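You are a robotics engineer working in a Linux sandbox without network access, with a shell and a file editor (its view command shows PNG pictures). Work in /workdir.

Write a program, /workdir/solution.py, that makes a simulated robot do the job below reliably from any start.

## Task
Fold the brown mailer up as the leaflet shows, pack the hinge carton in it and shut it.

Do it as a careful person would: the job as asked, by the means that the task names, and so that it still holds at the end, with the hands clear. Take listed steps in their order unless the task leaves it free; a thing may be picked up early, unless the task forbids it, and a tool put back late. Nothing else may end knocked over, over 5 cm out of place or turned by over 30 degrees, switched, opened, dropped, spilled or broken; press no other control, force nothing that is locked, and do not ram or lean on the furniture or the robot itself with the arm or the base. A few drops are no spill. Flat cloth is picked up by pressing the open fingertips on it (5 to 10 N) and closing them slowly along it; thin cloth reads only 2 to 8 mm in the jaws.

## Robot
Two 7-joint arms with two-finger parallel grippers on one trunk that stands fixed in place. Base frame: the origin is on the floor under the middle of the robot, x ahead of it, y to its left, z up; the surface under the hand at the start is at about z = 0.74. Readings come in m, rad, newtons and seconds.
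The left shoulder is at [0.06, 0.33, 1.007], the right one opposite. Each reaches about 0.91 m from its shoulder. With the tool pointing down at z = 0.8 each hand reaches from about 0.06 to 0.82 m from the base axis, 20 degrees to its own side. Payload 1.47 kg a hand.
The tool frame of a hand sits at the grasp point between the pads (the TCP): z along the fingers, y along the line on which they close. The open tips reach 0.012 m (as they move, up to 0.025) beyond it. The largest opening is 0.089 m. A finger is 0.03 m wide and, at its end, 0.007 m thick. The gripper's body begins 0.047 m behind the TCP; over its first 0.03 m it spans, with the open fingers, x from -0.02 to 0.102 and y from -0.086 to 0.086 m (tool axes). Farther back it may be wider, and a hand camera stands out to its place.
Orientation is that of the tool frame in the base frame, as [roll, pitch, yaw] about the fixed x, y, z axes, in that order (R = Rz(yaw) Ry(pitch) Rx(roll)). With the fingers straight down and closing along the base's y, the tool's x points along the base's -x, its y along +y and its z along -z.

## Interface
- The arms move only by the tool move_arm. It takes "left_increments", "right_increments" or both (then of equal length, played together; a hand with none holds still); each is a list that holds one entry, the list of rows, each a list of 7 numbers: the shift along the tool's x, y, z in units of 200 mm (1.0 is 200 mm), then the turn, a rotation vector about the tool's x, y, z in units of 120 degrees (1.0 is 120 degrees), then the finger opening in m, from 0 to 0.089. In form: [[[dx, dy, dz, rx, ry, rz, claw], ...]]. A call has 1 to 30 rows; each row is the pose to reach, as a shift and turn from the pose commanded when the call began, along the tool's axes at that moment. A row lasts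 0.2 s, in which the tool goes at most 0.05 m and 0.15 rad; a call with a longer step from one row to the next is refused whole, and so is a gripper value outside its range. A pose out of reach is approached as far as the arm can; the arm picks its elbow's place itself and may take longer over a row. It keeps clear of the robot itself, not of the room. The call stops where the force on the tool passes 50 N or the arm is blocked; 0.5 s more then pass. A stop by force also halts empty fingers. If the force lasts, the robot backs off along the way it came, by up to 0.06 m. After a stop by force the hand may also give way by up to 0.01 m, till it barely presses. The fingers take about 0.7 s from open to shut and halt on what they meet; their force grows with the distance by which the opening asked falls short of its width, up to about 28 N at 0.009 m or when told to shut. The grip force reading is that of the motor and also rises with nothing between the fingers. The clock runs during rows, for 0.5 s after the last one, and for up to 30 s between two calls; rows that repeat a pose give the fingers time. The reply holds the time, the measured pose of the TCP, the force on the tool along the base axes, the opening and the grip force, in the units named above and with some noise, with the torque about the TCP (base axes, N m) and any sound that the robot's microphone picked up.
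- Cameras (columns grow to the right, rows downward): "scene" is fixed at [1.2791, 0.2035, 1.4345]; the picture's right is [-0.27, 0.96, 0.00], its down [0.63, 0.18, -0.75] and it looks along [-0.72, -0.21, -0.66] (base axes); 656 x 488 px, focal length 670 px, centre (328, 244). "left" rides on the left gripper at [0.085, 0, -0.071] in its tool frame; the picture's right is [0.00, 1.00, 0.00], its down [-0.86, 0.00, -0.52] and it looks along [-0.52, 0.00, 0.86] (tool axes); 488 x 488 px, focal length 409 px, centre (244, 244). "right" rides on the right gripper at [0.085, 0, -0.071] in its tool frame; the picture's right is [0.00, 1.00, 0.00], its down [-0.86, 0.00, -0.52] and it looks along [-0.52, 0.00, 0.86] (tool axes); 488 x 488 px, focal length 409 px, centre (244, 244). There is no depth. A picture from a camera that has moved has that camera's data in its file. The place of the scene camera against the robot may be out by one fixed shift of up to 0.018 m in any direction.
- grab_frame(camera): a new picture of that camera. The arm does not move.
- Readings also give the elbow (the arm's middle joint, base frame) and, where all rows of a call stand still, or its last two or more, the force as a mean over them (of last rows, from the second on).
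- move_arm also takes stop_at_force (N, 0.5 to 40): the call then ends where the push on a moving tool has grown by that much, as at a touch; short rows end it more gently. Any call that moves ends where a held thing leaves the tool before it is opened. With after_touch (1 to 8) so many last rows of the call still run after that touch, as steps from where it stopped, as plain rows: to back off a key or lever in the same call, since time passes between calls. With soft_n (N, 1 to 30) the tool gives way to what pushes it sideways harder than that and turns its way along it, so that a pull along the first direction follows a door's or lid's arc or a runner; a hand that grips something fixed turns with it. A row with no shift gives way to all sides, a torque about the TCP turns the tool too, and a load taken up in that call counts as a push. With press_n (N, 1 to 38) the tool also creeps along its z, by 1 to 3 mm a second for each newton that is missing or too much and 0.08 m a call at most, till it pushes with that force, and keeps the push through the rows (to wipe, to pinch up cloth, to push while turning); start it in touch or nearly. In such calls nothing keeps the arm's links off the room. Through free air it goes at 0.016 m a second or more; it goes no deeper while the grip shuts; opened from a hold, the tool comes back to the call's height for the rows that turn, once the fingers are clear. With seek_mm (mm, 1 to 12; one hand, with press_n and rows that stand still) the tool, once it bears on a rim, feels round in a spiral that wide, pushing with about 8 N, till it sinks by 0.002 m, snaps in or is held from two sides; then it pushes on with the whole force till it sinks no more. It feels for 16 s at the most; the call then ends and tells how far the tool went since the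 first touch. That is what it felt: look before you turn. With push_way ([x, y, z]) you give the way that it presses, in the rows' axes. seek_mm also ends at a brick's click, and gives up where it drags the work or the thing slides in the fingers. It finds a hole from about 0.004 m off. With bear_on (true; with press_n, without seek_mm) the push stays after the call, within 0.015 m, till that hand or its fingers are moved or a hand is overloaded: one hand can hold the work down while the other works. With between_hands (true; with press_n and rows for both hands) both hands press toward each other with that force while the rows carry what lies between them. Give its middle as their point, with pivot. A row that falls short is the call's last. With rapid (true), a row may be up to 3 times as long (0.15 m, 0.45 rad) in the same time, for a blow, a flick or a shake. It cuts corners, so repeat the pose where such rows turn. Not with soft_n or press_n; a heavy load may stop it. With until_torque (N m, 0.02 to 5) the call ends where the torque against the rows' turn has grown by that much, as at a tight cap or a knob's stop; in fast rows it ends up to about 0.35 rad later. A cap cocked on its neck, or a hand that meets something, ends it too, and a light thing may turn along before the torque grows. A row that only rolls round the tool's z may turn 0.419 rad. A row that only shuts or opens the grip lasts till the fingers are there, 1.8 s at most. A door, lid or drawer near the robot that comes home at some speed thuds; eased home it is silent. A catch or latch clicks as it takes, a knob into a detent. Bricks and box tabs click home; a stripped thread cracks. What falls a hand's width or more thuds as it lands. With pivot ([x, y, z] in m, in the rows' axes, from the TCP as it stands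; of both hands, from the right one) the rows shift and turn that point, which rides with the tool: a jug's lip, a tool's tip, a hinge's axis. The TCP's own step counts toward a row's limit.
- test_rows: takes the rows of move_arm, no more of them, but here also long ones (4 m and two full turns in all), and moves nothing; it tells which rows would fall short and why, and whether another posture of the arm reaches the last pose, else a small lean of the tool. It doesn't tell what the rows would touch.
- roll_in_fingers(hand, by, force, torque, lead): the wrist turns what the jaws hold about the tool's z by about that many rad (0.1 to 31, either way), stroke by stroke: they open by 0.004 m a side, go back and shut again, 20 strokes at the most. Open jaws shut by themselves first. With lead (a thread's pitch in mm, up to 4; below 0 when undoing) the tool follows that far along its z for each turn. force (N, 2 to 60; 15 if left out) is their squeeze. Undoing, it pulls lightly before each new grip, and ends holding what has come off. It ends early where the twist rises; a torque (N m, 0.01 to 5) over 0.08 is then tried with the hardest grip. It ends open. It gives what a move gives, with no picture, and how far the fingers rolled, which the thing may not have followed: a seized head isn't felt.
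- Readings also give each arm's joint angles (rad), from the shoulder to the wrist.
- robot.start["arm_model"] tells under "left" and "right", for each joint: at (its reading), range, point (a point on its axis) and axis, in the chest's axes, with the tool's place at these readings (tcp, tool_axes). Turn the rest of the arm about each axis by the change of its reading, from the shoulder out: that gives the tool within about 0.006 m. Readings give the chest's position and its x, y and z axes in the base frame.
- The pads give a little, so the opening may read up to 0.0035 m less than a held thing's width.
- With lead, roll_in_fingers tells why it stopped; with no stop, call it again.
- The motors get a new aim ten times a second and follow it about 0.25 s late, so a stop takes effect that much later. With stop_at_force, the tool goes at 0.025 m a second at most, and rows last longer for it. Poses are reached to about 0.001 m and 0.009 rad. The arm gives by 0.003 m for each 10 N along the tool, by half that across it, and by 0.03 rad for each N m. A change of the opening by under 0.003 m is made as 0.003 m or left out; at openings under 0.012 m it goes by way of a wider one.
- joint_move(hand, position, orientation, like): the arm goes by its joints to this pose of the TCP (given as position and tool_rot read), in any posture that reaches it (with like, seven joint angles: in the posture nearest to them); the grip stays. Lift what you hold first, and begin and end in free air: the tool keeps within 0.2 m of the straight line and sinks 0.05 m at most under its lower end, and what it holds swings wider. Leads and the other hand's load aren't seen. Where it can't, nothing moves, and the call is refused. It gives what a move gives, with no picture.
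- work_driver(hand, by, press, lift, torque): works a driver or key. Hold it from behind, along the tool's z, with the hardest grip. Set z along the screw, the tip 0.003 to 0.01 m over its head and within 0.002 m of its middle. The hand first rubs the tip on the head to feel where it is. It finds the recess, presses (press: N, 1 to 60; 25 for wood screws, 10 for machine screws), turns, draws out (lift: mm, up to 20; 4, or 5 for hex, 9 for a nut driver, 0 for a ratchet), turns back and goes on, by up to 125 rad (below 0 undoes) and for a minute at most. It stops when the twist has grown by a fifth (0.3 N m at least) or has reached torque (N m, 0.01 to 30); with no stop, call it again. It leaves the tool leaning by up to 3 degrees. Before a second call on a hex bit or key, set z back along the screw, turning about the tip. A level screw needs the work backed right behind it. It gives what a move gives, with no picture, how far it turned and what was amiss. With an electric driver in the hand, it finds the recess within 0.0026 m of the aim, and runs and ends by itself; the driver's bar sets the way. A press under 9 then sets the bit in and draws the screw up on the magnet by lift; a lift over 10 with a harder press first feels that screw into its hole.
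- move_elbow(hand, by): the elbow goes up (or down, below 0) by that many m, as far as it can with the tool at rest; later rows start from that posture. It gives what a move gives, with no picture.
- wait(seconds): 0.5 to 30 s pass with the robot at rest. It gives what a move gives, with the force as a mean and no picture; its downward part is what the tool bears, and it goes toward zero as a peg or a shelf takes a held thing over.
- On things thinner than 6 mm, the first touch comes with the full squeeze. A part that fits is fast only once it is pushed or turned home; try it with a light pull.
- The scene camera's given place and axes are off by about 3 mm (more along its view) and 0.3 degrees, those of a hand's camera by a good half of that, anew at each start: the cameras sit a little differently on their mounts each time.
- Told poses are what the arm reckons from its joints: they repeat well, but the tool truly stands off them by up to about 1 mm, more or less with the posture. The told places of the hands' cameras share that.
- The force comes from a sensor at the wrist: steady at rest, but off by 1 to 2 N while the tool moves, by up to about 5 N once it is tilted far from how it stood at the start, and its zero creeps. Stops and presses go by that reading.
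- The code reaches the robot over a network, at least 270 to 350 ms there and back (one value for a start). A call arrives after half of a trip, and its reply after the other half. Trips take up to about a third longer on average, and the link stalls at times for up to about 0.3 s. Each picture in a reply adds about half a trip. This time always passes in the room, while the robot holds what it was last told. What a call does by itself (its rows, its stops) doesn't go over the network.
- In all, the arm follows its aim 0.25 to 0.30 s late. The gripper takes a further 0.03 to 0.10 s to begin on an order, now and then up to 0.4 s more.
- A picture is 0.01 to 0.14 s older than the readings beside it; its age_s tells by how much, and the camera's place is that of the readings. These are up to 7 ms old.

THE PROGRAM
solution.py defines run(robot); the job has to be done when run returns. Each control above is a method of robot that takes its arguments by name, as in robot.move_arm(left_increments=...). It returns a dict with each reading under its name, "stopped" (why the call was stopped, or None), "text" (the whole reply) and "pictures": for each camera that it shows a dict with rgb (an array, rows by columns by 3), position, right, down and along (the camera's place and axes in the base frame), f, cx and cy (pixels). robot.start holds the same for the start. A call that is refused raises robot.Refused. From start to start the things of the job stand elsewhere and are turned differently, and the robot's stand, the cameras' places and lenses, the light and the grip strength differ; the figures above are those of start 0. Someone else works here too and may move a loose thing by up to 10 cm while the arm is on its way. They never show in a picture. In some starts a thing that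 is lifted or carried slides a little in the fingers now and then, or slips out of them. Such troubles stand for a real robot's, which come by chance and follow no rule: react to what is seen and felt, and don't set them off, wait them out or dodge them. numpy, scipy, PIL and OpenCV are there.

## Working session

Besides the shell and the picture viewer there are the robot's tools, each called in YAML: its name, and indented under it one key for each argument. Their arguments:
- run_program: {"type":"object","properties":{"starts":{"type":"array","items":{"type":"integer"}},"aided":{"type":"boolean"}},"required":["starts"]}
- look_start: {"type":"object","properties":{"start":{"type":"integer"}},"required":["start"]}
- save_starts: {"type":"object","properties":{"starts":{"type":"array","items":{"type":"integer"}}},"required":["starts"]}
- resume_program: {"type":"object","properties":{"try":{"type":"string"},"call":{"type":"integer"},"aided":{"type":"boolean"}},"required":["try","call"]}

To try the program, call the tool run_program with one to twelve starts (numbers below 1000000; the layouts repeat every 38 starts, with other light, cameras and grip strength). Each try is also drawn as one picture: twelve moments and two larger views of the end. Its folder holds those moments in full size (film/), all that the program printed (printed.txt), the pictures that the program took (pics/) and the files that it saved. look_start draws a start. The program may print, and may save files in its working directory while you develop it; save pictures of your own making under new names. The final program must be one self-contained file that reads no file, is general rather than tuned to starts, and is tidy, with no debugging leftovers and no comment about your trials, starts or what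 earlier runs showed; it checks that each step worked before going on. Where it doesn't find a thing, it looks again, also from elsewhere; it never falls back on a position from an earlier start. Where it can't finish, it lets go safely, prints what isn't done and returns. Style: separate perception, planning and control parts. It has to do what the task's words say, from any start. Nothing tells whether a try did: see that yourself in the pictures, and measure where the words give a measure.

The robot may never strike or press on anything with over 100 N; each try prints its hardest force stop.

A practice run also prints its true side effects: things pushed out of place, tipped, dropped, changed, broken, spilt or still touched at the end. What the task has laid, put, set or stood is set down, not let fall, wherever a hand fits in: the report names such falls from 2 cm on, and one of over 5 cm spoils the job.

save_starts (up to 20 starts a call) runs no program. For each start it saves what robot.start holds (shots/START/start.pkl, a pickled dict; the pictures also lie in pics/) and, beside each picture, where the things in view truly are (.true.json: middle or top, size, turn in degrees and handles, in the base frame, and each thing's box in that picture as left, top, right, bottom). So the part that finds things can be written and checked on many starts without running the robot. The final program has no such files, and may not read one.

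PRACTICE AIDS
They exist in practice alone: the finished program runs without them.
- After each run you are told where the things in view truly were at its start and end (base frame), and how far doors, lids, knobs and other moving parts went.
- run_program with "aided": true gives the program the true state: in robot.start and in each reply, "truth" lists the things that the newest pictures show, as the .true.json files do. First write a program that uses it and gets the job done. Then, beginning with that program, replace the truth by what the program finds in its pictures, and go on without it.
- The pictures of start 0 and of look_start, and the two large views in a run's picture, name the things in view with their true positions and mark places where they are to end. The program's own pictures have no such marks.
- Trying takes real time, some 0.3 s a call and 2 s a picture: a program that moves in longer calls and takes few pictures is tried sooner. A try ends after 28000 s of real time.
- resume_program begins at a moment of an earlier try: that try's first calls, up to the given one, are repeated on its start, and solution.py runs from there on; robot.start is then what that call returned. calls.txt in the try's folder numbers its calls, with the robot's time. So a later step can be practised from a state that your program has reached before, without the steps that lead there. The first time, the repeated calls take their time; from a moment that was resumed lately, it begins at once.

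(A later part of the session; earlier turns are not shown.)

```bash
cd /workdir; cat src/d_sight.py
```

```text
# ----------------------------------------------------------------------------------------------
# Perception, first part: fitting figures of flat faces to the edges in pictures.
# The state of a figure is its x, y and yaw on the table, followed by the angles of its creases.
# ----------------------------------------------------------------------------------------------

def ramp(value, low, high):
    return np.clip((np.nan_to_num(value) - low) / (high - low), 0, 1)


class View:
    """A picture with the place of its camera. What the arms hide is NaN."""

    def __init__(self, name, picture, arms):
        self.name, self.focal = name, picture['f']
        self.centre = np.array([picture['cx'], picture['cy']]) - 0.5
        self.told = pose(axes(picture['along'], picture['right']), 1000 * np.array(picture['position']))
        self.colour = cv2.GaussianBlur(np.asarray(picture['rgb'], np.float32), (0, 0), 0.8)
        red, green, blue = np.log(self.colour + 10).transpose(2, 0, 1)
        hidden = np.where(self.hidden(arms), np.float32('nan'), np.float32(0))
        self.tints = {'brown': red - blue + hidden, 'green': np.minimum(green - red, 2.5 * (green - blue)) / 2 + hidden}

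    def hidden(self, arms):
        rows, columns = np.indices(self.colour.shape[:2], np.float32)
        rays = np.dstack([columns - self.centre[0], rows - self.centre[1], np.full_like(rows, self.focal)])
        rays /= np.linalg.norm(rays, axis=2, keepdims=True)
        mask = np.zeros(rows.shape, bool)
        for hand in HANDS:
            balls = arms.body(hand)[GRIPPER if hand == self.name else 0:]
            for centre, radius in zip(apply(inverse(self.told), balls[:, :3]), balls[:, 3] + 8):
                if centre @ centre > radius ** 2:
                    mask |= rays @ centre.astype(np.float32) > np.sqrt(centre @ centre - radius ** 2)
        if self.name in HANDS:
            high, low = self.colour.max(axis=2), self.colour.min(axis=2)
            fingers = (rows > 0.56 * len(rows)) & (high < np.minimum(75, 1.3 * low + 8))
            mask |= cv2.dilate(fingers.astype(np.uint8), np.ones((9, 9))) > 0
        return mask

    def frame(self, errors):
        """The camera's pose, with the shift and the turn by which it is off on its mount."""
        error = errors[self.name]
        return self.told @ pose(Rotation.from_rotvec(error[3:], degrees=True).as_matrix(), error[:3])

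    def sample(self, image, points):
        """What an image of this view holds at a table of points in the camera's frame."""
        pixels = (self.centre + self.focal * points[..., :2] / np.maximum(points[..., 2:], 1e-3)).astype(np.float32)
        return cv2.remap(image, np.clip(pixels, -9, 9999), None, cv2.INTER_LINEAR, borderValue=[np.nan] * 4)


class Figure:
    """Flat faces of one tint, and screens that may hide them. `frames` gives the poses of both for a state."""

    SPACING = 5.0

    def __init__(self, tint, outlines, frames, thickness=0.0, screens=()):
        self.tint, self.frames, self.thickness, self.count = tint, frames, thickness, len(outlines)
        hulls = [cv2.convexHull(np.float32(outline))[:, 0] for outline in (*outlines, *screens)]
        self.hulls = np.array([np.pad(hull, ((0, 12 - len(hull)), (0, 0)), 'edge') for hull in hulls])
        rim = []
        for face, outline in enumerate(np.array(outline, float) for outline in outlines):
            sense = np.sign(cv2.contourArea(np.float32(outline), True))
            for first, last in zip(outline, np.roll(outline, -1, axis=0)):
                along, count = unit(last - first), round(np.linalg.norm(last - first) / self.SPACING)
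                rim += [(face, *(first + (k + 0.5) / count * (last - first)), sense * along[1], -sense * along[0])
                        for k in range(count)]
        rim = np.array(rim)
        self.face, self.spots, self.outward = rim[:, 0].astype(int), rim[:, 1:3], rim[:, 3:]

    def points(self, frames, inset=0.0):
        """Points along the rims of the faces."""
        spots = self.spots - inset * self.outward
        return np.einsum('nij,nj->ni', frames[self.face, :3, :2], spots) + frames[self.face, :3, 3]

    def hits(self, frames, points):
        """The nearest face on the ray through each point (camera's frame), or -1, and how far behind it that lies."""
        corners = np.einsum('fij,fkj->fki', frames[:, :3, :2], self.hulls) + frames[:, None, :3, 3]
        height = np.einsum('fi,fi->f', frames[:, :3, 2], frames[:, :3, 3])
        sides = np.cross(corners, np.roll(corners, -1, axis=1)) * np.sign(height)[:, None, None]
        inside = (sides @ points.T >= 0).all(axis=1)
        share = np.where(inside, height[:, None] / (frames[:, :3, 2] @ points.T + 1e-9), np.inf)
        return (np.where(inside.any(axis=0), share.argmin(axis=0), -1),
                (share.min(axis=0) - 1) * np.linalg.norm(points, axis=1))


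class Edges:
    """The points of a figure's rims that a camera should see as edges, and what its picture shows across them."""

    def __init__(self, figure, state, view, errors, reach):
        self.view, self.camera = view, inverse(view.frame(errors))
        frames = self.camera @ figure.frames(state)
        points, normals = figure.points(frames), frames[figure.face, :3, 2]
        outward = np.einsum('nij,nj->ni', frames[figure.face, :3, :2], figure.outward)
        across = np.cross(points, np.cross(normals, outward))
        across *= (np.sign((across * outward).sum(axis=1)) / np.linalg.norm(across, axis=1))[:, None]
        index = np.flatnonzero((points[:, 2] > 60) & (abs(points[:, :2]) < points[:, 2:] * view.centre / view.focal).all(axis=1))
        inner = figure.hits(frames, points[index] - 2.5 * across[index])[0]
        outer, behind = figure.hits(frames, points[index] + 3.5 * across[index])
        flush = ((abs((frames[outer, :3, 2] * normals[index]).sum(axis=1)) > 0.9)
                 & (abs(((frames[outer, :3, 3] - points[index]) * frames[outer, :3, 2]).sum(axis=1)) < 4))
        bare = (outer < 0) | (outer >= figure.count)
        seen = (inner == figure.face[index]) & np.where(flush, bare, behind > -1)
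        self.index, self.bare = index[seen], bare[seen]
        self.across = across[self.index]
        bulge = abs((self.across * normals[self.index]).sum(axis=1)) * figure.thickness / 2
        self.points = points[self.index] + bulge[:, None] * self.across
        self.pitch = np.maximum(0.5, 0.6 * self.points[:, 2] / view.focal)
        self.offset = self.support = self.contrast = np.zeros(len(self.index))
        self.known = np.zeros(len(self.index), bool)
        if len(self.index):
            self.measure(figure.tint, reach)

    def measure(self, tint, reach):
        """Finds the likeliest edge within reach of each point: a step in colour with the tint on its inner side."""
        taps = int(reach / self.pitch.min()) + 9
        offsets = self.pitch[:, None] * np.arange(-taps, taps + 1)
        line = self.points[:, None] + offsets[..., None] * self.across[:, None]
        colour, tints = self.view.sample(self.view.colour, line), self.view.sample(self.view.tints[tint], line)

        def at(values, tap):
            return values[:, 8 + tap:values.shape[1] - 8 + tap]

        inner = np.max([at(tints, tap) for tap in (-3, -5, -8)], axis=0)
        outer = np.maximum(at(tints, 3), at(tints, 5))
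        steps_ = np.nan_to_num([np.linalg.norm(at(colour, tap + 1) - at(colour, tap - 1), axis=2) for tap in (-1, 0, 1)])
        light = np.log(colour.sum(axis=2) + 30)
        shade = np.maximum(abs(at(light, 2) - at(light, -1)), abs(at(light, 1) - at(light, -2)))
        tinted = ramp(inner, 0.15, 0.3)
        contrast = tinted * ramp(inner - outer, 0.06, 0.2) * ramp(steps_[1], 4, 14)
        near = ramp(reach + self.pitch[:, None] - abs(at(offsets, 0)), 0, 1)
        merit = contrast * np.sqrt(steps_[1]) * near * (1 - 0.4 * abs(at(offsets, 0)) / reach) * (steps_[1] >= steps_.max(axis=0))
        found = np.arange(len(merit)), merit.argmax(axis=1)
        before, peak, after = (one[found] for one in steps_)
        self.offset = at(offsets, 0)[found] + self.pitch * np.clip((after - before) / (4 * peak - 2 * before - 2 * after + 1e-3), -0.5, 0.5)
        self.contrast = np.where(merit[found] > 0, contrast[found], 0)
        self.support = (near * np.maximum(contrast, tinted * ramp(shade, 0.06, 0.2))).max(axis=1)
        self.known = np.isfinite((inner + outer)[:, taps - 8])


def fit(figure, state, spread, views, errors, doubts, reaches):
    """Draws a figure's outline onto that in the views.

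    `spread` and `doubts` are how far its state and the errors of the cameras may be off.
    Gives the state, the errors, and how far its place may be off after that.
    """
    names, size = list(errors), len(state)
    prior = np.concatenate([state, *errors.values()])
    stiffness = np.concatenate([spread, *(doubts[name] for name in names)]) ** -2.0
    values = prior.copy()

    def unpacked():
        return values[:size], dict(zip(names, values[size:].reshape(-1, 6)))

    for reach in reaches:
        state, errors = unpacked()
        points = figure.points(figure.frames(state))
        motions = np.array([figure.points(figure.frames(state + 0.1 * one)) - points for one in np.eye(size)]) / 0.1
        rows, offsets, weights = [], [], []
        for view in views:
            edges = Edges(figure, state, view, errors, reach)
            row, first = np.zeros((len(edges.index), len(values))), size + 6 * names.index(view.name)
            row[:, :size] = np.einsum('sni,ni->ns', motions[:, edges.index], edges.across @ edges.camera[:3, :3])
            row[:, first:first + 6] = -np.hstack([edges.across, np.radians(np.cross(edges.points, edges.across))])
            rows.append(row)
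            offsets.append(edges.offset)
            weights.append(0.25 * edges.contrast * edges.bare / (0.1 + edges.pitch) ** 2)
        rows, offsets, weights = map(np.concatenate, (rows, offsets, weights))
        change = np.zeros(len(values))
        for scale in np.maximum(0.8, reach * np.array([0.5, 0.35, 0.25, 0.2])):
            trusted = rows.T * weights / (1 + ((offsets - rows @ change) / scale) ** 2) ** 2
            normal = trusted @ rows + np.diag(stiffness)
            change = np.linalg.solve(normal, trusted @ offsets + stiffness * (prior - values))
        values += change
    return *unpacked(), np.linalg.norm(np.sqrt(np.diag(np.linalg.inv(normal))[:3]) * (1, 1, 2))


def agreement(figure, state, views, errors):
    """The length of the figure's outline that the views show where it should be, and its share of that in sight."""
    found = np.concatenate([edges.contrast[edges.bare & edges.known]
                            for edges in (Edges(figure, state, view, errors, 2.0) for view in views)])
    return found.sum() * Figure.SPACING, found.sum() / (len(found) + 1)


def search(figure, state, views, errors, span, turns, count=4):
    """The likeliest states within `span` and `turns` of this one, by where the tint stands out from its surroundings."""
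    cell, layer = 4.0, 12.0
    local = figure.points(figure.frames(np.array([0, 0, 0, *state[3:]])), 5.0)[::3]
    levels = np.round((local[:, 2] - TABLE) / layer).astype(int)
    half = np.ceil(np.array(span) / cell).astype(int)
    margin = int(np.linalg.norm(local[:, :2], axis=1).max() / cell) + 2
    xs, ys = (state[k] + cell * np.arange(-half[k] - margin, half[k] + margin + 1) for k in (0, 1))
    layers = dict.fromkeys(levels, 0)
    for view, level in itertools.product(views, layers):
        grid = np.dstack(np.broadcast_arrays(xs[:, None], ys, local[levels == level, 2].mean()))
        tint = view.sample(view.tints[figure.tint], apply(inverse(view.frame(errors)), grid))
        known, tint = np.isfinite(tint).astype(np.float32), ramp(tint, 0.1, 0.55).astype(np.float32)
        fine, broad = (cv2.GaussianBlur(tint, (0, 0), size) / (cv2.GaussianBlur(known, (0, 0), size) + 1e-3) for size in (0.8, 4))
        layers[level] = layers[level] + known * (fine - broad)
    yaws = state[2] + steps(-turns, turns, 3)
    scores = np.zeros((len(yaws), *(2 * half + 1)))
    for score, yaw in zip(scores, yaws):
        for level, (i, j) in zip(levels, np.round(apply(turn(Z, yaw), local)[:, :2] / cell).astype(int) + margin):
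            score += layers[level][i:i + score.shape[0], j:j + score.shape[1]]
    for _ in range(count):
        k, i, j = np.unravel_index(scores.argmax(), scores.shape)
        yield np.array([xs[i + margin], ys[j + margin], yaws[k], *state[3:]])
        scores[abs(wrap(yaws - yaws[k])) < 14, max(0, i - 5):i + 6, max(0, j - 5):j + 6] = -np.inf


# ----------------------------------------------------------------------------------------------
# Perception, second part: the mailer, the leaflet and the carton.
# ----------------------------------------------------------------------------------------------

CAMERAS = ('scene', *HANDS)
NAMES = list(PANELS)
OUTLINES = [PANELS[name][3] for name in NAMES]
# How far each camera may be off on its mount (shift in mm, turn in degrees), as told and once it has been measured.
AS_TOLD = {name: np.repeat((9.0, 0.3) if name == 'scene' else (1.7, 0.17), 3) for name in CAMERAS}
MEASURED = {name: np.repeat((1.0, 0.07) if name == 'scene' else (0.6, 0.07), 3) for name in CAMERAS}


def rectangle(left, right, low, high):
    return [(left, low), (right, low), (right, high), (left, high)]


def mailer_state(mailer):
    return np.array([mailer.x, mailer.y, mailer.yaw, *(mailer.angles[name] for name in NAMES[1:])], float)


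def state_mailer(state):
    return Mailer(state[0], state[1], wrap(state[2]), dict(zip(NAMES[1:], state[3:])))


def mailer_faces(mailer):
    """The pose of each panel's middle plane."""
    frames = {'floor': mailer.frame}
    for name in NAMES[1:]:
        frames[name] = frames[PANELS[name][0]] @ crease(name, mailer.angles[name])
    return np.array(list(frames.values())) @ shift(CARD / 2 * Z)


def leaflet_face(state):
    return leaflet_at(*state).frame @ pose(axes(Y, -X), -LEAFLET[2] / 2 * Z)


def mailer_figure(leaflet):
    """The mailer, which a leaflet in this state may hide."""
    if leaflet is None:
        return Figure('brown', OUTLINES, lambda state: mailer_faces(state_mailer(state)), CARD)
    sheet = leaflet_face(leaflet)
    return Figure('brown', OUTLINES, lambda state: np.array([*mailer_faces(state_mailer(state)), sheet]), CARD,
                  [rectangle(-LEAFLET[0] / 2, LEAFLET[0] / 2, 0, LEAFLET[2])])


def leaflet_figure():
    """The three brown drawings in the leaflet's bottom row."""
    box = np.array([(-194, 67.5), (-156.5, 91.5), (-83, 64.5), (-83.7, 42), (-116, 16.5), (-191, 45.7)])
    return Figure('brown', [box, box + (136.5, 0), rectangle(75, 193, 16.5, 85.5)],
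                  lambda state: np.array([leaflet_face(state)] * 3))


def carton_figure(mailer):
    """The green faces of the carton, which its white label and the mailer may hide."""
    long, wide, high = np.array(CARTON) / 2
    top, panels = shift(high * Z), mailer_faces(mailer)
    faces = np.array([top] + [pose(axes(way, np.cross(Z, way)), way * (long, wide, 0)) for way in (X, -X, Y, -Y)] + [top])
    outlines = [rectangle(-long, long, -6, wide)] + [rectangle(-half, half, -high, high) for half in (wide, wide, long, long)]
    return Figure('green', outlines, lambda state: np.array([*carton_at(*state).frame @ faces, *panels]), 0.0,
                  [rectangle(-long, long, -wide, -6), *OUTLINES])


class Eyes:
    """Finds the things in the pictures of the three cameras."""

    def __init__(self, robot, arms):
        self.robot, self.arms = robot, arms
        self.errors, self.doubts = {name: np.zeros(6) for name in CAMERAS}, AS_TOLD
        self.leaflet_state = None

    def views(self, names=CAMERAS):
        return [View(name, self.robot.grab_frame(camera=name)['pictures'][name], self.arms) for name in names]

    def refined(self, figure, state, views, reaches, angles=()):
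        """The state that fits, the length and the share of its outline that are seen, and its doubt."""
        if self.doubts is AS_TOLD:
            reaches = (18, *reaches)
        state, errors, doubt = fit(figure, state, np.array([15, 15, 8, *angles]), views, self.errors, self.doubts, reaches)
        return state, *agreement(figure, state, views, errors), doubt

    def found(self, figure, guesses, views, length, angles=()):
        """The best of the states that fit from these guesses, if so much of its outline is seen; else None."""
        fits = [self.refined(figure, guess, views, (10, 6, 4, 3, 2), angles) for guess in guesses]
        fits = [(seen * share, state) for state, seen, share, _ in fits if seen > length and share > 0.5]
        return max(fits, key=lambda pair: pair[0], default=(0, None))[1]

    def blank(self, views, near=None):
        """The flat blank, which is sought near a place first and then all over the table."""
        figure, stiff = mailer_figure(self.leaflet_state), np.full(len(NAMES) - 1, 0.01)
        state = self.found(figure, [mailer_state(near)] if near else [], views, 500, stiff)
        if state is None:
            guesses = search(figure, mailer_state(Mailer(560, 80, 0)), views, self.errors, (260, 340), 180)
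            state = self.found(figure, guesses, views, 500, stiff)
        return None if state is None else state_mailer(state)

    def leaflet(self, views):
        """The leaflet, which stands to the right and faces left."""
        figure = leaflet_figure()
        state = self.found(figure, [] if self.leaflet_state is None else [self.leaflet_state], views, 550)
        if state is None:
            state = self.found(figure, search(figure, np.array([600, -150, 0]), views, self.errors, (240, 300), 30), views, 550)
        if state is not None:
            self.leaflet_state = state
        return None if self.leaflet_state is None else leaflet_at(*self.leaflet_state)

    def calibrate(self, blank, views):
        """Measures how the cameras sit from views of the flat blank from opposite sides, and gives its place."""
        state, self.errors, _ = fit(mailer_figure(self.leaflet_state), mailer_state(blank),
                                    np.array([15, 15, 8] + [0.01] * (len(NAMES) - 1)), views, self.errors, self.doubts,
                                    (24, 18, 12, 8, 5, 3, 2, 2))
        self.doubts = MEASURED
        return state_mailer(state)

    def backing(self, figure, state, views):
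        """For each panel, the length of its edges that the views show, and of those that they should show."""
        shown, due = np.zeros((2, figure.count))
        for edges in (Edges(figure, state, view, self.errors, 2.0) for view in views):
            weight = Figure.SPACING * edges.known * np.where(edges.bare, 1, 0.7)
            shown += np.bincount(figure.face[edges.index], weight * edges.support, figure.count)
            due += np.bincount(figure.face[edges.index], weight, figure.count)
        return shown, due

    def scanned(self, figure, state, views, panel):
        """The state with one crease at the angle that the views speak for, if they do so clearly."""
        def merit(angle):
            shown, due = self.backing(figure, np.where(place, angle, state), views)
            return (shown - 0.55 * due).sum()

        place = np.arange(len(state)) == panel + 2
        angle = max(steps(-6, 126, 3), key=merit)
        return np.where(place, angle, state) if merit(angle) > merit(state[panel + 2]) + 25 else state

    def settled(self, figure, state, views, changed):
        """Fits the mailer, with a fresh look at each crease that was worked on or whose panel is not where it should be."""
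        angles = [6.0 if name in changed else 2.0 for name in NAMES[1:]]
        state = self.refined(figure, state, views, (12, 8, 5, 3), angles)[0]
        for panel, name in enumerate(NAMES[1:], 1):
            shown, due = self.backing(figure, state, views)
            if name in changed or shown[panel] < 0.5 * due[panel] - 10:
                state = self.scanned(figure, state, views, panel)
        return self.refined(figure, state, views, (5, 3, 2), [1.5] * len(angles))

    def mailer(self, expected, before, held):
        """The mailer, which is sought where it is expected first and then, unless it is held, all around; or None."""
        figure, views = mailer_figure(self.leaflet_state), self.views()
        changed = [name for name in NAMES[1:] if expected.angles[name] != before.angles[name]]

        def guesses():
            yield mailer_state(expected)
            if not held:
                yield from search(figure, mailer_state(expected), views, self.errors, (140, 140), 60, 3)

        for guess in guesses():
            state, seen, share, doubt = self.settled(figure, guess, views, changed)
            if seen > 300 and share > 0.6 and doubt < 2.0:
                return state_mailer(state)
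        return None

    def carton(self, mailer):
        """The carton, on the table or in the mailer; or None."""
        figure, views = carton_figure(mailer), self.views()
        guesses = [*search(figure, np.array([680, 40, 0]), views, self.errors, (330, 420), 180),
                   *(np.array([mailer.x, mailer.y, mailer.yaw + flip]) for flip in (0, 180))]
        state = self.found(figure, guesses, views, 130)
        return None if state is None else carton_at(*state)
```

```bash
cd /workdir; cat src/c_arm.py src/e_strokes.py
```

```text
# ----------------------------------------------------------------------------------------------
# The arms. A stop is a pose of the TCP with an opening of the fingers.
# ----------------------------------------------------------------------------------------------

HANDS = ('left', 'right')
PAD = 7.0
WIDE = 88.0
# Link, centre from the shoulder and radius of balls that fill the upright left arm; the right one is its mirror image.
LINK_BALLS = np.array([
    (0, 0, 15, 0, 52), (1, 0, -65, 0, 52), (1, 0, -66, 65, 52), (1, 0, -42, 125, 52), (1, 0, -8, 185, 52),
    (2, 0, 0, 240, 52), (2, 52, -35, 293, 52), (3, 52, 60, 293, 50), (3, 32, 52, 340, 50), (3, 0, 26, 385, 48),
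    (3, -25, 0, 430, 44), (3, -25, 0, 480, 42), (4, -25, 25, 530, 42), (4, -25, 58, 580, 36), (4, -25, 62, 635, 42),
    (5, -25, -10, 635, 46), (5, -101, 0, 633, 48), (5, -101, 0, 692, 46)])


def other_hand(hand):
    return HANDS[hand == 'left']


def finger_reach(opening):
    """How far the fingertips stand out beyond the TCP."""
    return np.sqrt(55.0 ** 2 - (opening / 2 - 9.0) ** 2) - 31.5


def stop(point, z, x, opening=0.0, spot=(0, 0, 0)):
    """The stop that puts `spot` (tool axes, from the middle between the fingertips) at `point`."""
    rotation = axes(z, x)
    return pose(rotation, point - rotation @ (np.asarray(spot, float) + finger_reach(opening) * Z)), opening


def moved(motion, stops):
    return [(motion @ frame, opening) for frame, opening in stops]


def rows_through(begin, stops, stride=45.0, swing=8.0):
    """Stops close enough to be rows; a stop that repeats the last one is kept as a pause."""
    rows = []
    for end in stops:
        way = np.linalg.norm(end[0][:3, 3] - begin[0][:3, 3])
        angle = np.degrees(np.linalg.norm(rotation_vector(begin[0][:3, :3].T @ end[0][:3, :3])))
        count = max(1, int(np.ceil(max(way / stride, angle / swing) - 1e-6)))
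        rows += [(blend(begin[0], end[0], k / count), begin[1] + (end[1] - begin[1]) * k / count)
                 for k in range(1, count + 1)]
        begin = end
    return rows


def gripper_balls(frame, opening):
    """Balls (x, y, z, radius) that roughly fill the gripper; the fingers come first."""
    tip, half = finger_reach(opening), opening / 2
    balls = [(0, side * (half + out), tip - back, radius)
             for out, back, radius in ((4, 10, 10), (7, 30, 13), (25, 64, 22)) for side in (1, -1)]
    balls += [(5, 25, -75, 30), (5, -25, -75, 30), (0, 0, -125, 45), (-36, 0, -99, 24),
              (55, 0, -90, 14), (93, 0, -80, 28)]
    balls = np.array(balls, float)
    return np.column_stack([apply(frame, balls[:, :3]), balls[:, 3]])


GRIPPER = len(gripper_balls(np.eye(4), 0))


class Kinematics:
    """One arm, described as it stands when all its joints read zero: straight up."""

    def __init__(self, start, hand):
        model = start['arm_model'][hand]
        chest = pose(np.array(start['chest axes']).T, 1000 * np.array(start['chest position']))
        tool = np.array(model['tool_axes'])
        self.limits = np.array(model['range'])
        self.points = apply(chest, 1000 * np.array(model['point']))
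        self.axes = np.array([unit(chest[:3, :3] @ axis) for axis in model['axis']])
        self.tool = chest @ pose(axes(tool[2], tool[0]), 1000 * np.array(model['tcp']))
        self.tool, self.points, self.axes = self.forward(-np.array(model['at']))
        self.shoulder = self.points[0]
        self.centres = self.shoulder + LINK_BALLS[:, 1:4] * (1, 1 if hand == 'left' else -1, 1)

    def motions(self, joints):
        """The motion of each link."""
        return np.array(list(itertools.accumulate(map(turn, self.axes, np.degrees(joints), self.points), np.matmul)))

    def forward(self, joints):
        """The tool's pose, and a point on each joint's axis with that axis."""
        motions = self.motions(joints)
        return (motions[-1] @ self.tool, np.einsum('nij,nj->ni', motions[:, :3, :3], self.points) + motions[:, :3, 3],
                np.einsum('nij,nj->ni', motions[:, :3, :3], self.axes))

    def body(self, joints, opening):
        """Balls (x, y, z, radius) that roughly fill the gripper and the arm."""
        motions = self.motions(joints)
        links = motions[LINK_BALLS[:, 0]]
        centres = np.einsum('nij,nj->ni', links[:, :3, :3], self.centres) + links[:, :3, 3]
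        return np.vstack([gripper_balls(motions[-1] @ self.tool, opening), np.column_stack([centres, LINK_BALLS[:, 4]])])

    def solve(self, target, joints, wish=None, rounds=40):
        """Joints near the given ones for a pose, drawn toward `wish`, and the miss in mm."""
        pull = np.array([0.15, 0, 0.5, 0, 0.15, 0, 0])
        for done in range(rounds):
            tool, points, directions = self.forward(joints)
            jacobian = np.vstack([np.cross(directions, tool[:3, 3] - points).T, 300 * directions.T])
            miss = np.concatenate([target[:3, 3] - tool[:3, 3],
                                   300 * rotation_vector(target[:3, :3] @ tool[:3, :3].T)])
            back = jacobian.T @ np.linalg.inv(jacobian @ jacobian.T + 10 * np.eye(6))
            change = back @ miss
            if wish is not None and done < rounds - 8:
                change += (np.eye(7) - back @ jacobian) @ ((wish - joints) * pull)
            size = abs(change).max()
            if size < 1e-3:
                break
            joints = np.clip(joints + change * min(1, 0.4 / size), self.limits[:, 0] + 0.05, self.limits[:, 1] - 0.05)
        return joints, np.linalg.norm(miss)

    def postures(self, target, swivel=0.0):
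        """Joints for a pose with the elbow up or swung aside, one set for each way in which the wrist can be wound."""
        toward = np.radians(heading(target[:3, 3] - 200 * target[:3, 2] - self.shoulder)) * self.axes[0, 2]
        found = []
        for roll in (0.0, -2.4, 2.4):
            for twist in (0.0, -1.2, 1.2):
                wish = np.array([toward, 0.2, swivel, 1.3, twist, 1.1, roll])
                joints, miss = self.solve(target, wish, wish * (1, 1, 1, 1, 0, 1, 1))
                if miss < 1 and all(abs(joints - other).max() > 0.3 for other in found):
                    found.append(joints)
                if miss < 1:
                    break
        return found

    def follow(self, joints, frames):
        """The joints along poses, or None where one of them is out of reach."""
        track = []
        for frame in frames:
            joints, miss = self.solve(frame, joints)
            if miss > 1:
                return None
            track.append(joints)
        return np.array(track)

    def margin(self, track):
        """How far the joints stay from the ends of their ranges, in rad."""
        return np.minimum(track - self.limits[:, 0], self.limits[:, 1] - track).min()

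    def slack(self, track):
        """How much farther the arm could stretch, in mm."""
        links = np.linalg.norm(self.points[3] - self.points[1]) + np.linalg.norm(self.points[4] - self.points[3])
        return links - max(np.linalg.norm(self.forward(joints)[1][4] - self.shoulder) for joints in track)

    def track(self, frames, swivel=0.0):
        """The joints along poses from the posture that suits them best, or None."""
        tracks = [self.follow(joints, frames) for joints in self.postures(frames[0], swivel)]
        tracks = [track for track in tracks if track is not None]
        return max(tracks, default=None,
                   key=lambda track: min(self.margin(track), 0.5) - 0.3 * abs(track[:, 2] - swivel).max()
                   - 0.1 * abs(track[:, 4]).max())


class Arms:
    """Sends the arms along stops and keeps track of what they were last told and what they read."""

    def __init__(self, robot):
        self.robot = robot
        self.reply = robot.start
        self.kinematics = {hand: Kinematics(robot.start, hand) for hand in HANDS}
        self.told = {hand: (self.tool(hand), min(WIDE, self.opening(hand))) for hand in HANDS}

    def tool(self, hand):
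        rotation = Rotation.from_euler('xyz', self.reply[hand + '_tool_rot']).as_matrix()
        return pose(rotation, 1000 * np.array(self.reply[hand + '_position']))

    def opening(self, hand):
        return 1000 * self.reply[hand + '_opening']

    def force(self, hand):
        return np.array(self.reply[hand + '_contact_force'])

    def joints(self, hand):
        return np.array(self.reply[hand + '_joint angles'])

    def body(self, hand):
        return self.kinematics[hand].body(self.joints(hand), self.opening(hand))

    def call(self, control, **arguments):
        try:
            self.reply = control(**arguments)
        except self.robot.Refused as refusal:
            raise Trouble(str(refusal)) from refusal

    def play(self, hand, rows, **options):
        """One call of up to 30 rows; gives why it was stopped, or None."""
        def increment(frame, opening):
            step = inverse(self.told[hand][0]) @ frame
            spin = np.degrees(rotation_vector(step[:3, :3]))
            return [float(value) for value in (*step[:3, 3] / 200, *spin / 120, opening / 1000)]

        self.call(self.robot.move_arm, **{hand + '_increments': [[increment(*row) for row in rows]]}, **options)
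        self.told[hand] = (self.tool(hand), rows[-1][1]) if self.reply['stopped'] else rows[-1]
        return self.reply['stopped']

    def move(self, hand, stops, stride=45.0, laden=False):
        """Goes along stops. Card that hinges between the pads ends a call, but not the move; a lost load does."""
        while stops:
            rows = rows_through(self.told[hand], stops, stride)
            stopped = self.play(hand, rows[:30])
            if stopped and (laden or 'left the tool' not in stopped):
                raise Trouble(stopped)
            row = re.search(r'row (\d+)', stopped or '')
            stops = rows[int(row[1]) if row else 30:]
            if stopped and not stops:
                self.play(hand, rows_through(self.told[hand], rows[-1:]))

    def jump(self, hand, joints, splits=2):
        """Goes by the joints to the pose that these give; where the robot finds no way, in shorter legs."""
        frame = self.kinematics[hand].forward(joints)[0]
        try:
            self.call(self.robot.joint_move, hand=hand, position=(frame[:3, 3] / 1000).tolist(), like=joints.tolist(),
                      orientation=Rotation.from_matrix(frame[:3, :3]).as_euler('xyz').tolist())
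        except Trouble:
            if not splits:
                raise
            for leg in ((self.joints(hand) + joints) / 2, joints):
                self.jump(hand, leg, splits - 1)
        self.told[hand] = (self.tool(hand) if self.reply['stopped'] else frame, self.told[hand][1])
        if self.reply['stopped']:
            raise Trouble(self.reply['stopped'])

    def bear(self, hand, force):
        """Leans with this force on what lies just under the fingers, without dragging it sideways."""
        free = self.force(hand)
        inward = self.kinematics[hand].shoulder - self.told[hand][0][:3, 3]
        step = (0.35 * unit(inward * (1, 1, 0)) - Z) * force / 2.2
        for _ in range(5):
            self.move(hand, moved(shift(step), [self.told[hand]]), stride=5)
            excess = self.force(hand) - free - force * Z
            if np.linalg.norm(excess) < 0.17 * force:
                return
            step = np.clip(excess / 2.2, -8, 8)
        raise Trouble('the fingers find nothing firm to lean on')


# ----------------------------------------------------------------------------------------------
# Planning, first part: the strokes of the fingers, as stops in the mailer's frame.
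# ----------------------------------------------------------------------------------------------

JAW = 45.0
TIP_CORNERS = np.array([(sx * (8 + 7 * cos(t)), sy * PAD, 7 * sin(t) - 7)
                        for sx in (1, -1) for sy in (1, -1) for t in steps(0, 90, 15)]
                       + [(sx * 8.5, sy * 13, -8) for sx in (1, -1) for sy in (1, -1)])


def leaning(toward, lean):
    """The z axis of a tool whose top leans toward a level direction."""
    return -cos(lean) * Z - sin(lean) * unit(toward)


def drawn_back(one, distance, opening=None):
    return one[0] @ shift(-distance * Z), one[1] if opening is None else opening


def raised(one, height, opening=None):
    return shift(height * Z) @ one[0], one[1] if opening is None else opening


def edge_at(point, way, lean, x, opening, offset):
    """Jaws that close along `way` and lean toward it; `offset` from their middle, the tip is at `point`."""
    rotation = axes(leaning(way, lean), x)
    return stop(point, rotation[:, 2], x, opening, (0, np.sign(rotation[:, 1] @ way) * offset, 0))


def poke(point, normal, z, x):
    """Shut fingers that touch a face with this outward normal, their middle over `point`."""
    depth = -(TIP_CORNERS @ (axes(z, x).T @ normal)).min()
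    return stop(point + depth * normal, z, x)


def pin(point, toward, lean, x):
    """Shut fingers just over a spot of flat card on which they are to lean."""
    return poke(np.array([*point, CARD + 1.5]), Z, leaning(toward, lean), x)


def wall_grip(end, lean, flip=1, place=32.0):
    """Jaws shut on the front wall, near one end and leaning away from the other."""
    return stop(np.array([end * place, HALF_WIDTH, 18]), leaning(end * X, lean), flip * end * X, CARD)[0], 0.0


def wall_entry(mailer, grip, opening):
    """Open jaws come down over the front wall, which may lean outward."""
    aside = shift(30 * cos(mailer.angles['front']) * Y)
    return [(aside @ drawn_back(grip, distance)[0], opening) for distance in (120, 48, 0)]


def front_blade(place, flip, y, z, lean=0.0):
    return edge_at(np.array([place, y, z]), Y, lean, flip * X, 0.0, -PAD)


def front_pry(place, flip, root, give, low):
    """Lifts the edge of the front wall by friction, far enough that it stays off the table afterwards."""
    radius = WALL - give
    return ([front_blade(place, flip, root + radius * cos(angle), radius * sin(angle) + low)
             for angle in (*steps(0, 24, 2.5), *steps(29, 70, 5))]
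            + [front_blade(place, flip, root + WALL * cos(angle) + gap, WALL * sin(angle))
               for angle, gap in ((60, 3), (45, 8), (30, 16))])


def front_stroke(place, flip, sway, root=HALF_WIDTH):
    """Slips under the raised edge of the front wall and pushes the wall well past upright."""
    def blade(out, up, lean):
        frame, opening = front_blade(place, flip, root + out, up, lean)
        return turn(Y, sway, (place, 0, up)) @ frame, opening

    def under(angle):
        return blade(44 * cos(angle), CARD / 2 + 44 * sin(angle), np.interp(angle, [15, 45], [30, 45]))

    entry = [blade(out, up, 30) for out, up in ((64, 26), (60, 9), (54, 8.5), (51, 8.5), (48, 8.5), (45.5, 8.5))]
    angles = (*steps(10, 50, 5), *steps(57, 146, 7), 146, 146, *steps(132, 62, 14))
    return entry + [under(angle) for angle in angles] + [raised(under(62), 90)]


def floor_tilt(grip):
    """Swings the floor up about the back wall's crease by the grip on the front wall."""
    return [(turn(X, angle, (0, -HALF_WIDTH, CARD / 2)) @ turn(X, -0.29 * angle, (0, HALF_WIDTH, CARD / 2)) @ grip[0],
             grip[1]) for angle in steps(0, 76, 5)]


def back_hook(mailer, place, flip, angle, load=1.0, gap=0.0):
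    """Open jaws over the end of the tuck, with the back wall at this angle."""
    lid = mailer.angles['lid'] + load * np.interp(angle - mailer.angles['back'], [0, 45], [0, 8])
    panel = mailer.copy({'back': angle, 'lid': lid, 'tuck': 0.27 * lid}).panel('tuck')
    end = apply(panel, (place, TUCK_END, 0))
    point = end - (1.4 + gap) * Y - 20 * Z if panel[1, 1] > 0 else end + 20 * panel[:3, 1] + Y
    return edge_at(point, -Y, 7, flip * X, JAW, JAW / 2)


def back_stroke(mailer, place, flip):
    """Hooks the end of the tuck and draws the back wall, with the lid on it, well past upright."""
    begin = mailer.angles['back']
    entry = back_hook(mailer, place, flip, begin, gap=20)
    leave = back_hook(mailer, place, flip, 72, 0, 12)
    return ([raised(entry, 70), entry]
            + [back_hook(mailer, place, flip, angle) for angle in (*steps(begin, 140, 5), 140)]
            + [back_hook(mailer, place, flip, angle, 0) for angle in steps(134, 72, 8)]
            + [leave, raised(leave, 70)])


def ear_poke(mailer, wall, end, angle, gap=0.0):
    side = 1 if wall == 'front' else -1
    sway = np.interp(angle, [0, 20, 60, 90, 120, 157], [0, 14, 10, 2, -3, -6]) if wall == 'back' else 0
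    panel = mailer.panel(wall, mailer.angles[wall] + sway)
    out, inward, up = end * X, panel[:3, 2], side * panel[:3, 1]
    along, normal = cos(angle) * out + sin(angle) * inward, sin(angle) * out - cos(angle) * inward
    if wall == 'back':
        marks = [0, 60, 90, 120, 157]
        z = -unit(Z + np.interp(angle, marks, [0.72, 0.72, 0.68, 0.5, 0.3]) * out
                  + np.interp(angle, marks, [-0.1, 0.3, 0.45, 0.48, 0.5]) * Y)
    else:
        z = -unit(up + np.interp(angle, [100, 157], [0.45, 0.3]) * out)
    point = (apply(panel, (end * EAR_HINGE, side * HALF_WIDTH, CARD / 2)) + 23 * up
             + np.interp(angle, [0, 90, 146], [33, 31, 33]) * along + (CARD / 2 + gap) * normal)
    return poke(point, normal, z, out)


def ear_stroke(mailer, wall, end, top=172):
    """Pushes an ear nearly flat against its wall, so that it springs back to square."""
    begin = max(0.0, mailer.angles[wall + ' ear', end] - 10)
    entry, leave = ear_poke(mailer, wall, end, begin, 8), ear_poke(mailer, wall, end, 75, 4)
    there = [ear_poke(mailer, wall, end, angle) for angle in (*steps(begin, top, 8), top)]
    back = [ear_poke(mailer, wall, end, angle) for angle in steps(145, 85, 15)]
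    return [drawn_back(entry, 110), entry] + there, back + [leave, drawn_back(leave, 110)]


def side_blade(end, place, out, up, lean=0.0):
    return edge_at(np.array([end * out, place, up]), end * X, lean, Y, 0.0, -PAD)


def side_under(end, angle, radius=94.0, root=HALF_LENGTH):
    return side_blade(end, 25, root + radius * cos(angle), radius * sin(angle),
                      np.interp(angle, [7, 22, 85, 98], [0, 36, 42, 35]))


def side_lift(end, root=HALF_LENGTH, give=3.0, low=0.0):
    """Lifts the edge of a side by friction, leans in under it and pushes the outer wall upright."""
    length = SIDE_END - HALF_LENGTH - give
    there = [raised(side_under(end, angle, np.interp(angle, [0, 7, 22, 30], [length, length - 0.6, 95, 94]), root),
                    low * cos(angle)) for angle in (*steps(0, 22, 1.25), *steps(25, 98, 4))]
    leave = side_under(end, 20, 122, root)
    return there, [side_under(end, angle, 94, root) for angle in steps(86, 22, 13)] + [leave, raised(leave, 90)]


def side_scoop(end):
    """Slips under a side that has been lifted before and pushes the outer wall upright again."""
    entry = side_under(end, 18, 122)
    return [raised(entry, 90), entry] + [side_under(end, angle) for angle in steps(18, 98, 6)]


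def side_roll(end, root=HALF_LENGTH):
    """Rolls the inner wall over with one finger, and ends with open jaws down on both sides of the double wall."""
    stroke, way = [], end * X
    course = ([(roll, 0) for roll in steps(24, 78, 6)] + [(78, share) for share in steps(0.3, 1, 0.14)]
              + [(roll, 1) for roll in steps(78, 135, 4)])
    for roll, share in course:
        top = min(roll - 12, 95)
        panel = Mailer(0, 0, 0, {('outer', end): 90, ('top', end): top, ('inner', end): roll - top}).panel(('inner', end))
        lean = np.interp(roll, [20, 78, 110, 135], [32, 0, 8, 0])
        point = apply(panel, (end * (INNER_HINGE + np.interp(roll, [20, 78, 100, 135], [38, 30, 32, 46])),
                              np.interp(roll, [20, 78], [25, 13]), 0))
        if roll < 90 + lean:
            point = point + PAD * (cos(lean) * way - sin(lean) * Z)
        opening = share * ((HALF_LENGTH + CARD / 2 - point @ way) / cos(lean) + np.interp(roll, [100, 135], [14, 2]))
        stroke.append(edge_at(point + (root - HALF_LENGTH) * way, way, lean, Y, opening, -opening / 2))
    return stroke + [side_vice(end, stroke[-1][1], up) for up in (14, 10, 6.5)]


def side_vice(end, opening, up=6.5):
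    return edge_at(np.array([end * (HALF_LENGTH + CARD / 2), 13, up]), end * X, 0, Y, opening, opening / 2)


def side_top(end, up):
    return stop(np.array([end * (HALF_LENGTH - 3.3), 10, up]), -Z, Y)


def notch_finger(end, angle, depth):
    """Shut fingers on the slanted edge of a back ear, with the back wall at this angle."""
    up, out = cos(angle) * -Y + sin(angle) * Z, sin(angle) * Y + cos(angle) * Z
    corner = (end * EAR_HINGE, -HALF_WIDTH, CARD / 2) + (48 - 0.53 * depth) * out + (41.5 - 0.85 * depth) * up
    return stop(corner, leaning(Y, 8), Y, 0.0, (-8, 0, -7))


def notch_stroke(mailer, end):
    """Draws the back wall upright by an ear, and ends in the notch between that ear and the front one."""
    begin = mailer.angles['back']
    above = notch_finger(end, begin, -8)
    return ([raised(above, 80), above] + [notch_finger(end, begin, depth) for depth in (-3, 0, 3)]
            + [notch_finger(end, angle, 6) for angle in steps(begin, 85, 3)])


def tuck_grip(mailer, end, angle, opening=0.0):
    """Jaws on the tuck from one side."""
    panel = mailer.panel('tuck', angle)
    return stop(apply(panel, (end * 46, TUCK_HINGE - 29, CARD / 2)), -end * X, -panel[:3, 1], CARD)[0], opening


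def tuck_stroke(mailer, end, top=112):
    """Comes at the tuck from the side, grips it, and rolls it about its crease."""
    begin = mailer.angles['tuck']
    around, leave = tuck_grip(mailer, end, begin, 50), tuck_grip(mailer, end, 52, 30)
    return ([drawn_back(around, 90), around] + [tuck_grip(mailer, end, begin, gap) for gap in (35, 20, 10, 0, 0)],
            [tuck_grip(mailer, end, angle) for angle in (*steps(begin, top, 7), top)],
            [tuck_grip(mailer, end, angle) for angle in steps(top, 52, 8)] + [leave] * 3 + [drawn_back(leave, 90)])


def wing_jaw(mailer, end, angle, rise, share=0.0, gap=0.0):
    """From the side, a finger on a wing; with a `share` of 1 the other finger is behind the lid."""
    panel = mailer.panel('lid')
    out, up, inward = end * X, -panel[:3, 1], panel[:3, 2]
    hinge = apply(panel, (end * WING_HINGE, LID_HINGE - 44, CARD / 2))
    point = (hinge + np.interp(angle, [0, 80, 172], [31, 30, 27]) * (cos(angle) * out + sin(angle) * inward)
             + (CARD / 2 + gap) * (sin(angle) * out - cos(angle) * inward) - PAD * (angle < 90) * inward)
    opening = share * ((point - hinge) @ inward + CARD / 2 + np.interp(angle, [100, 130], [10, 0]))
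    z = -cos(rise) * out - sin(rise) * up
    rotation = axes(z, up)
    corner = (8, np.sign(rotation[:, 1] @ inward) * opening / 2, -7) - 7 * rotation.T @ out
    return stop(point, z, up, opening, corner)


def wing_stroke(mailer, end, rise):
    """Pushes a wing round and pinches it nearly flat against the lid, so that it springs back to square."""
    begin = max(0.0, mailer.angles['wing', end] - 15)
    entry, leave = wing_jaw(mailer, end, begin, rise, 0, 10), wing_jaw(mailer, end, 75, rise, 1.15, 8)
    there = ([wing_jaw(mailer, end, angle, rise) for angle in steps(begin, 80, 8)]
             + [wing_jaw(mailer, end, 80, rise, share) for share in steps(0.2, 1, 0.2)]
             + [wing_jaw(mailer, end, angle, rise, 1) for angle in (*steps(89, 176, 8), 176)])
    back = [wing_jaw(mailer, end, angle, rise, 1.15) for angle in steps(160, 85, 12)]
    return [drawn_back(entry, 80), entry] + there, back + [leave, drawn_back(leave, 80)]


def carton_grip(carton, sign):
    """Jaws shut across a carton from above (base frame)."""
    return stop(carton.frame[:3, 3] + Z, -Z, sign * carton.frame[:3, 0], CARTON[1])[0], 0.0


def carton_touch(carton, place, facing, lean):
    """Shut fingers that point along the level `facing`, with a corner on the top of a carton (base frame)."""
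    return stop(apply(carton.frame, (place, 0, CARTON[2] / 2)), leaning(-facing, lean), facing, 0.0, (-15, 0, 0))


def packing(flip):
    """Takes the carton over the front wall and onto the floor, tipped forward to keep the gripper off the lid."""
    grip = stop((CARTON[2] / 2 + 1) * Z, -Z, flip * X, CARTON[1])[0]

    def held(y, z, tilt=15, opening=0.0):
        return shift((0, y, z)) @ turn(X, -tilt, (0, CARTON[1] / 2, 0)) @ grip, opening

    inside = ((22, 64), (8, 49), (-3, 26), (-3, 16))
    return ([held(135, 10, 0), held(120, 35, 8), held(100, 65), held(60, 65)] + [held(*spot) for spot in inside],
            [held(-3, CARD - 1)],
            [held(-3, CARD, 15, 59)] * 4 + [held(*spot, 15, 59) for spot in (*inside[::-1], (70, 70), (90, 130))])


def backstop(end, gap):
    """Shut fingers behind the back wall, leaning back and toward one end."""
    return poke(np.array([0, -HALF_WIDTH - CARD / 2 - 2 - gap, 38]), -Y, -unit((0.68 * end, -0.42, 0.6)), -Y)


def lid_vee(lid, tuck, flip, slack=0.0):
    """Jaws astride the tuck's crease: one fingertip is on the tuck and the other on the lid, or `slack` off it."""
    mailer = Mailer(0, 0, 0, {'back': 90, 'lid': lid, 'tuck': tuck})
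    panel, lean = mailer.panel('lid'), np.interp(lid, [0, 66], [-24, 12])
    point = apply(mailer.panel('tuck'), (0, TUCK_HINGE - np.interp(lid, [0, 40, 66, 77], [29, 28, 23, 19]), 1.0))
    opening = (point - panel[:3, 3]) @ panel[:3, 2] / cos(lid - lean) + slack
    return edge_at(point, Y, lean, flip * X, opening, opening / 2)


def lid_finger(lid, flip):
    """Open jaws with one fingertip on the lid, and the other clear of the front wall."""
    point = apply(Mailer(0, 0, 0, {'back': 90, 'lid': lid}).panel('lid'), (0, TUCK_HINGE + 44, 0))
    opening = np.interp(lid, [77, 80], [48, 72])
    return edge_at(point, Y, np.interp(lid, [77, 83], [12, 0]), flip * X, opening, -opening / 2)


def lid_stroke(mailer, flip):
    """Bends the tuck, swings the lid down with the tuck behind the front wall, and presses the lid flush."""
    def bent(lid):
        return np.interp(lid, [0, 25, 52, 66, 77], [100, 104, 127, 127, 115])

    begin, tuck = np.clip(mailer.angles['lid'], 0, 48), min(mailer.angles['tuck'], 70) - 10
    entry = [lid_vee(begin, angle, flip, np.interp(angle, [tuck, 92, 100], [22, 9, 4]))
             for angle in steps(tuck, bent(begin), 9)]
    return ([drawn_back(entry[0], 70)] + entry + [lid_vee(lid, bent(lid), flip, -1) for lid in steps(begin, 77, 3.5)],
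            [lid_finger(lid, flip) for lid in (*steps(78, 83, 1), *steps(85, 93, 2))])
```

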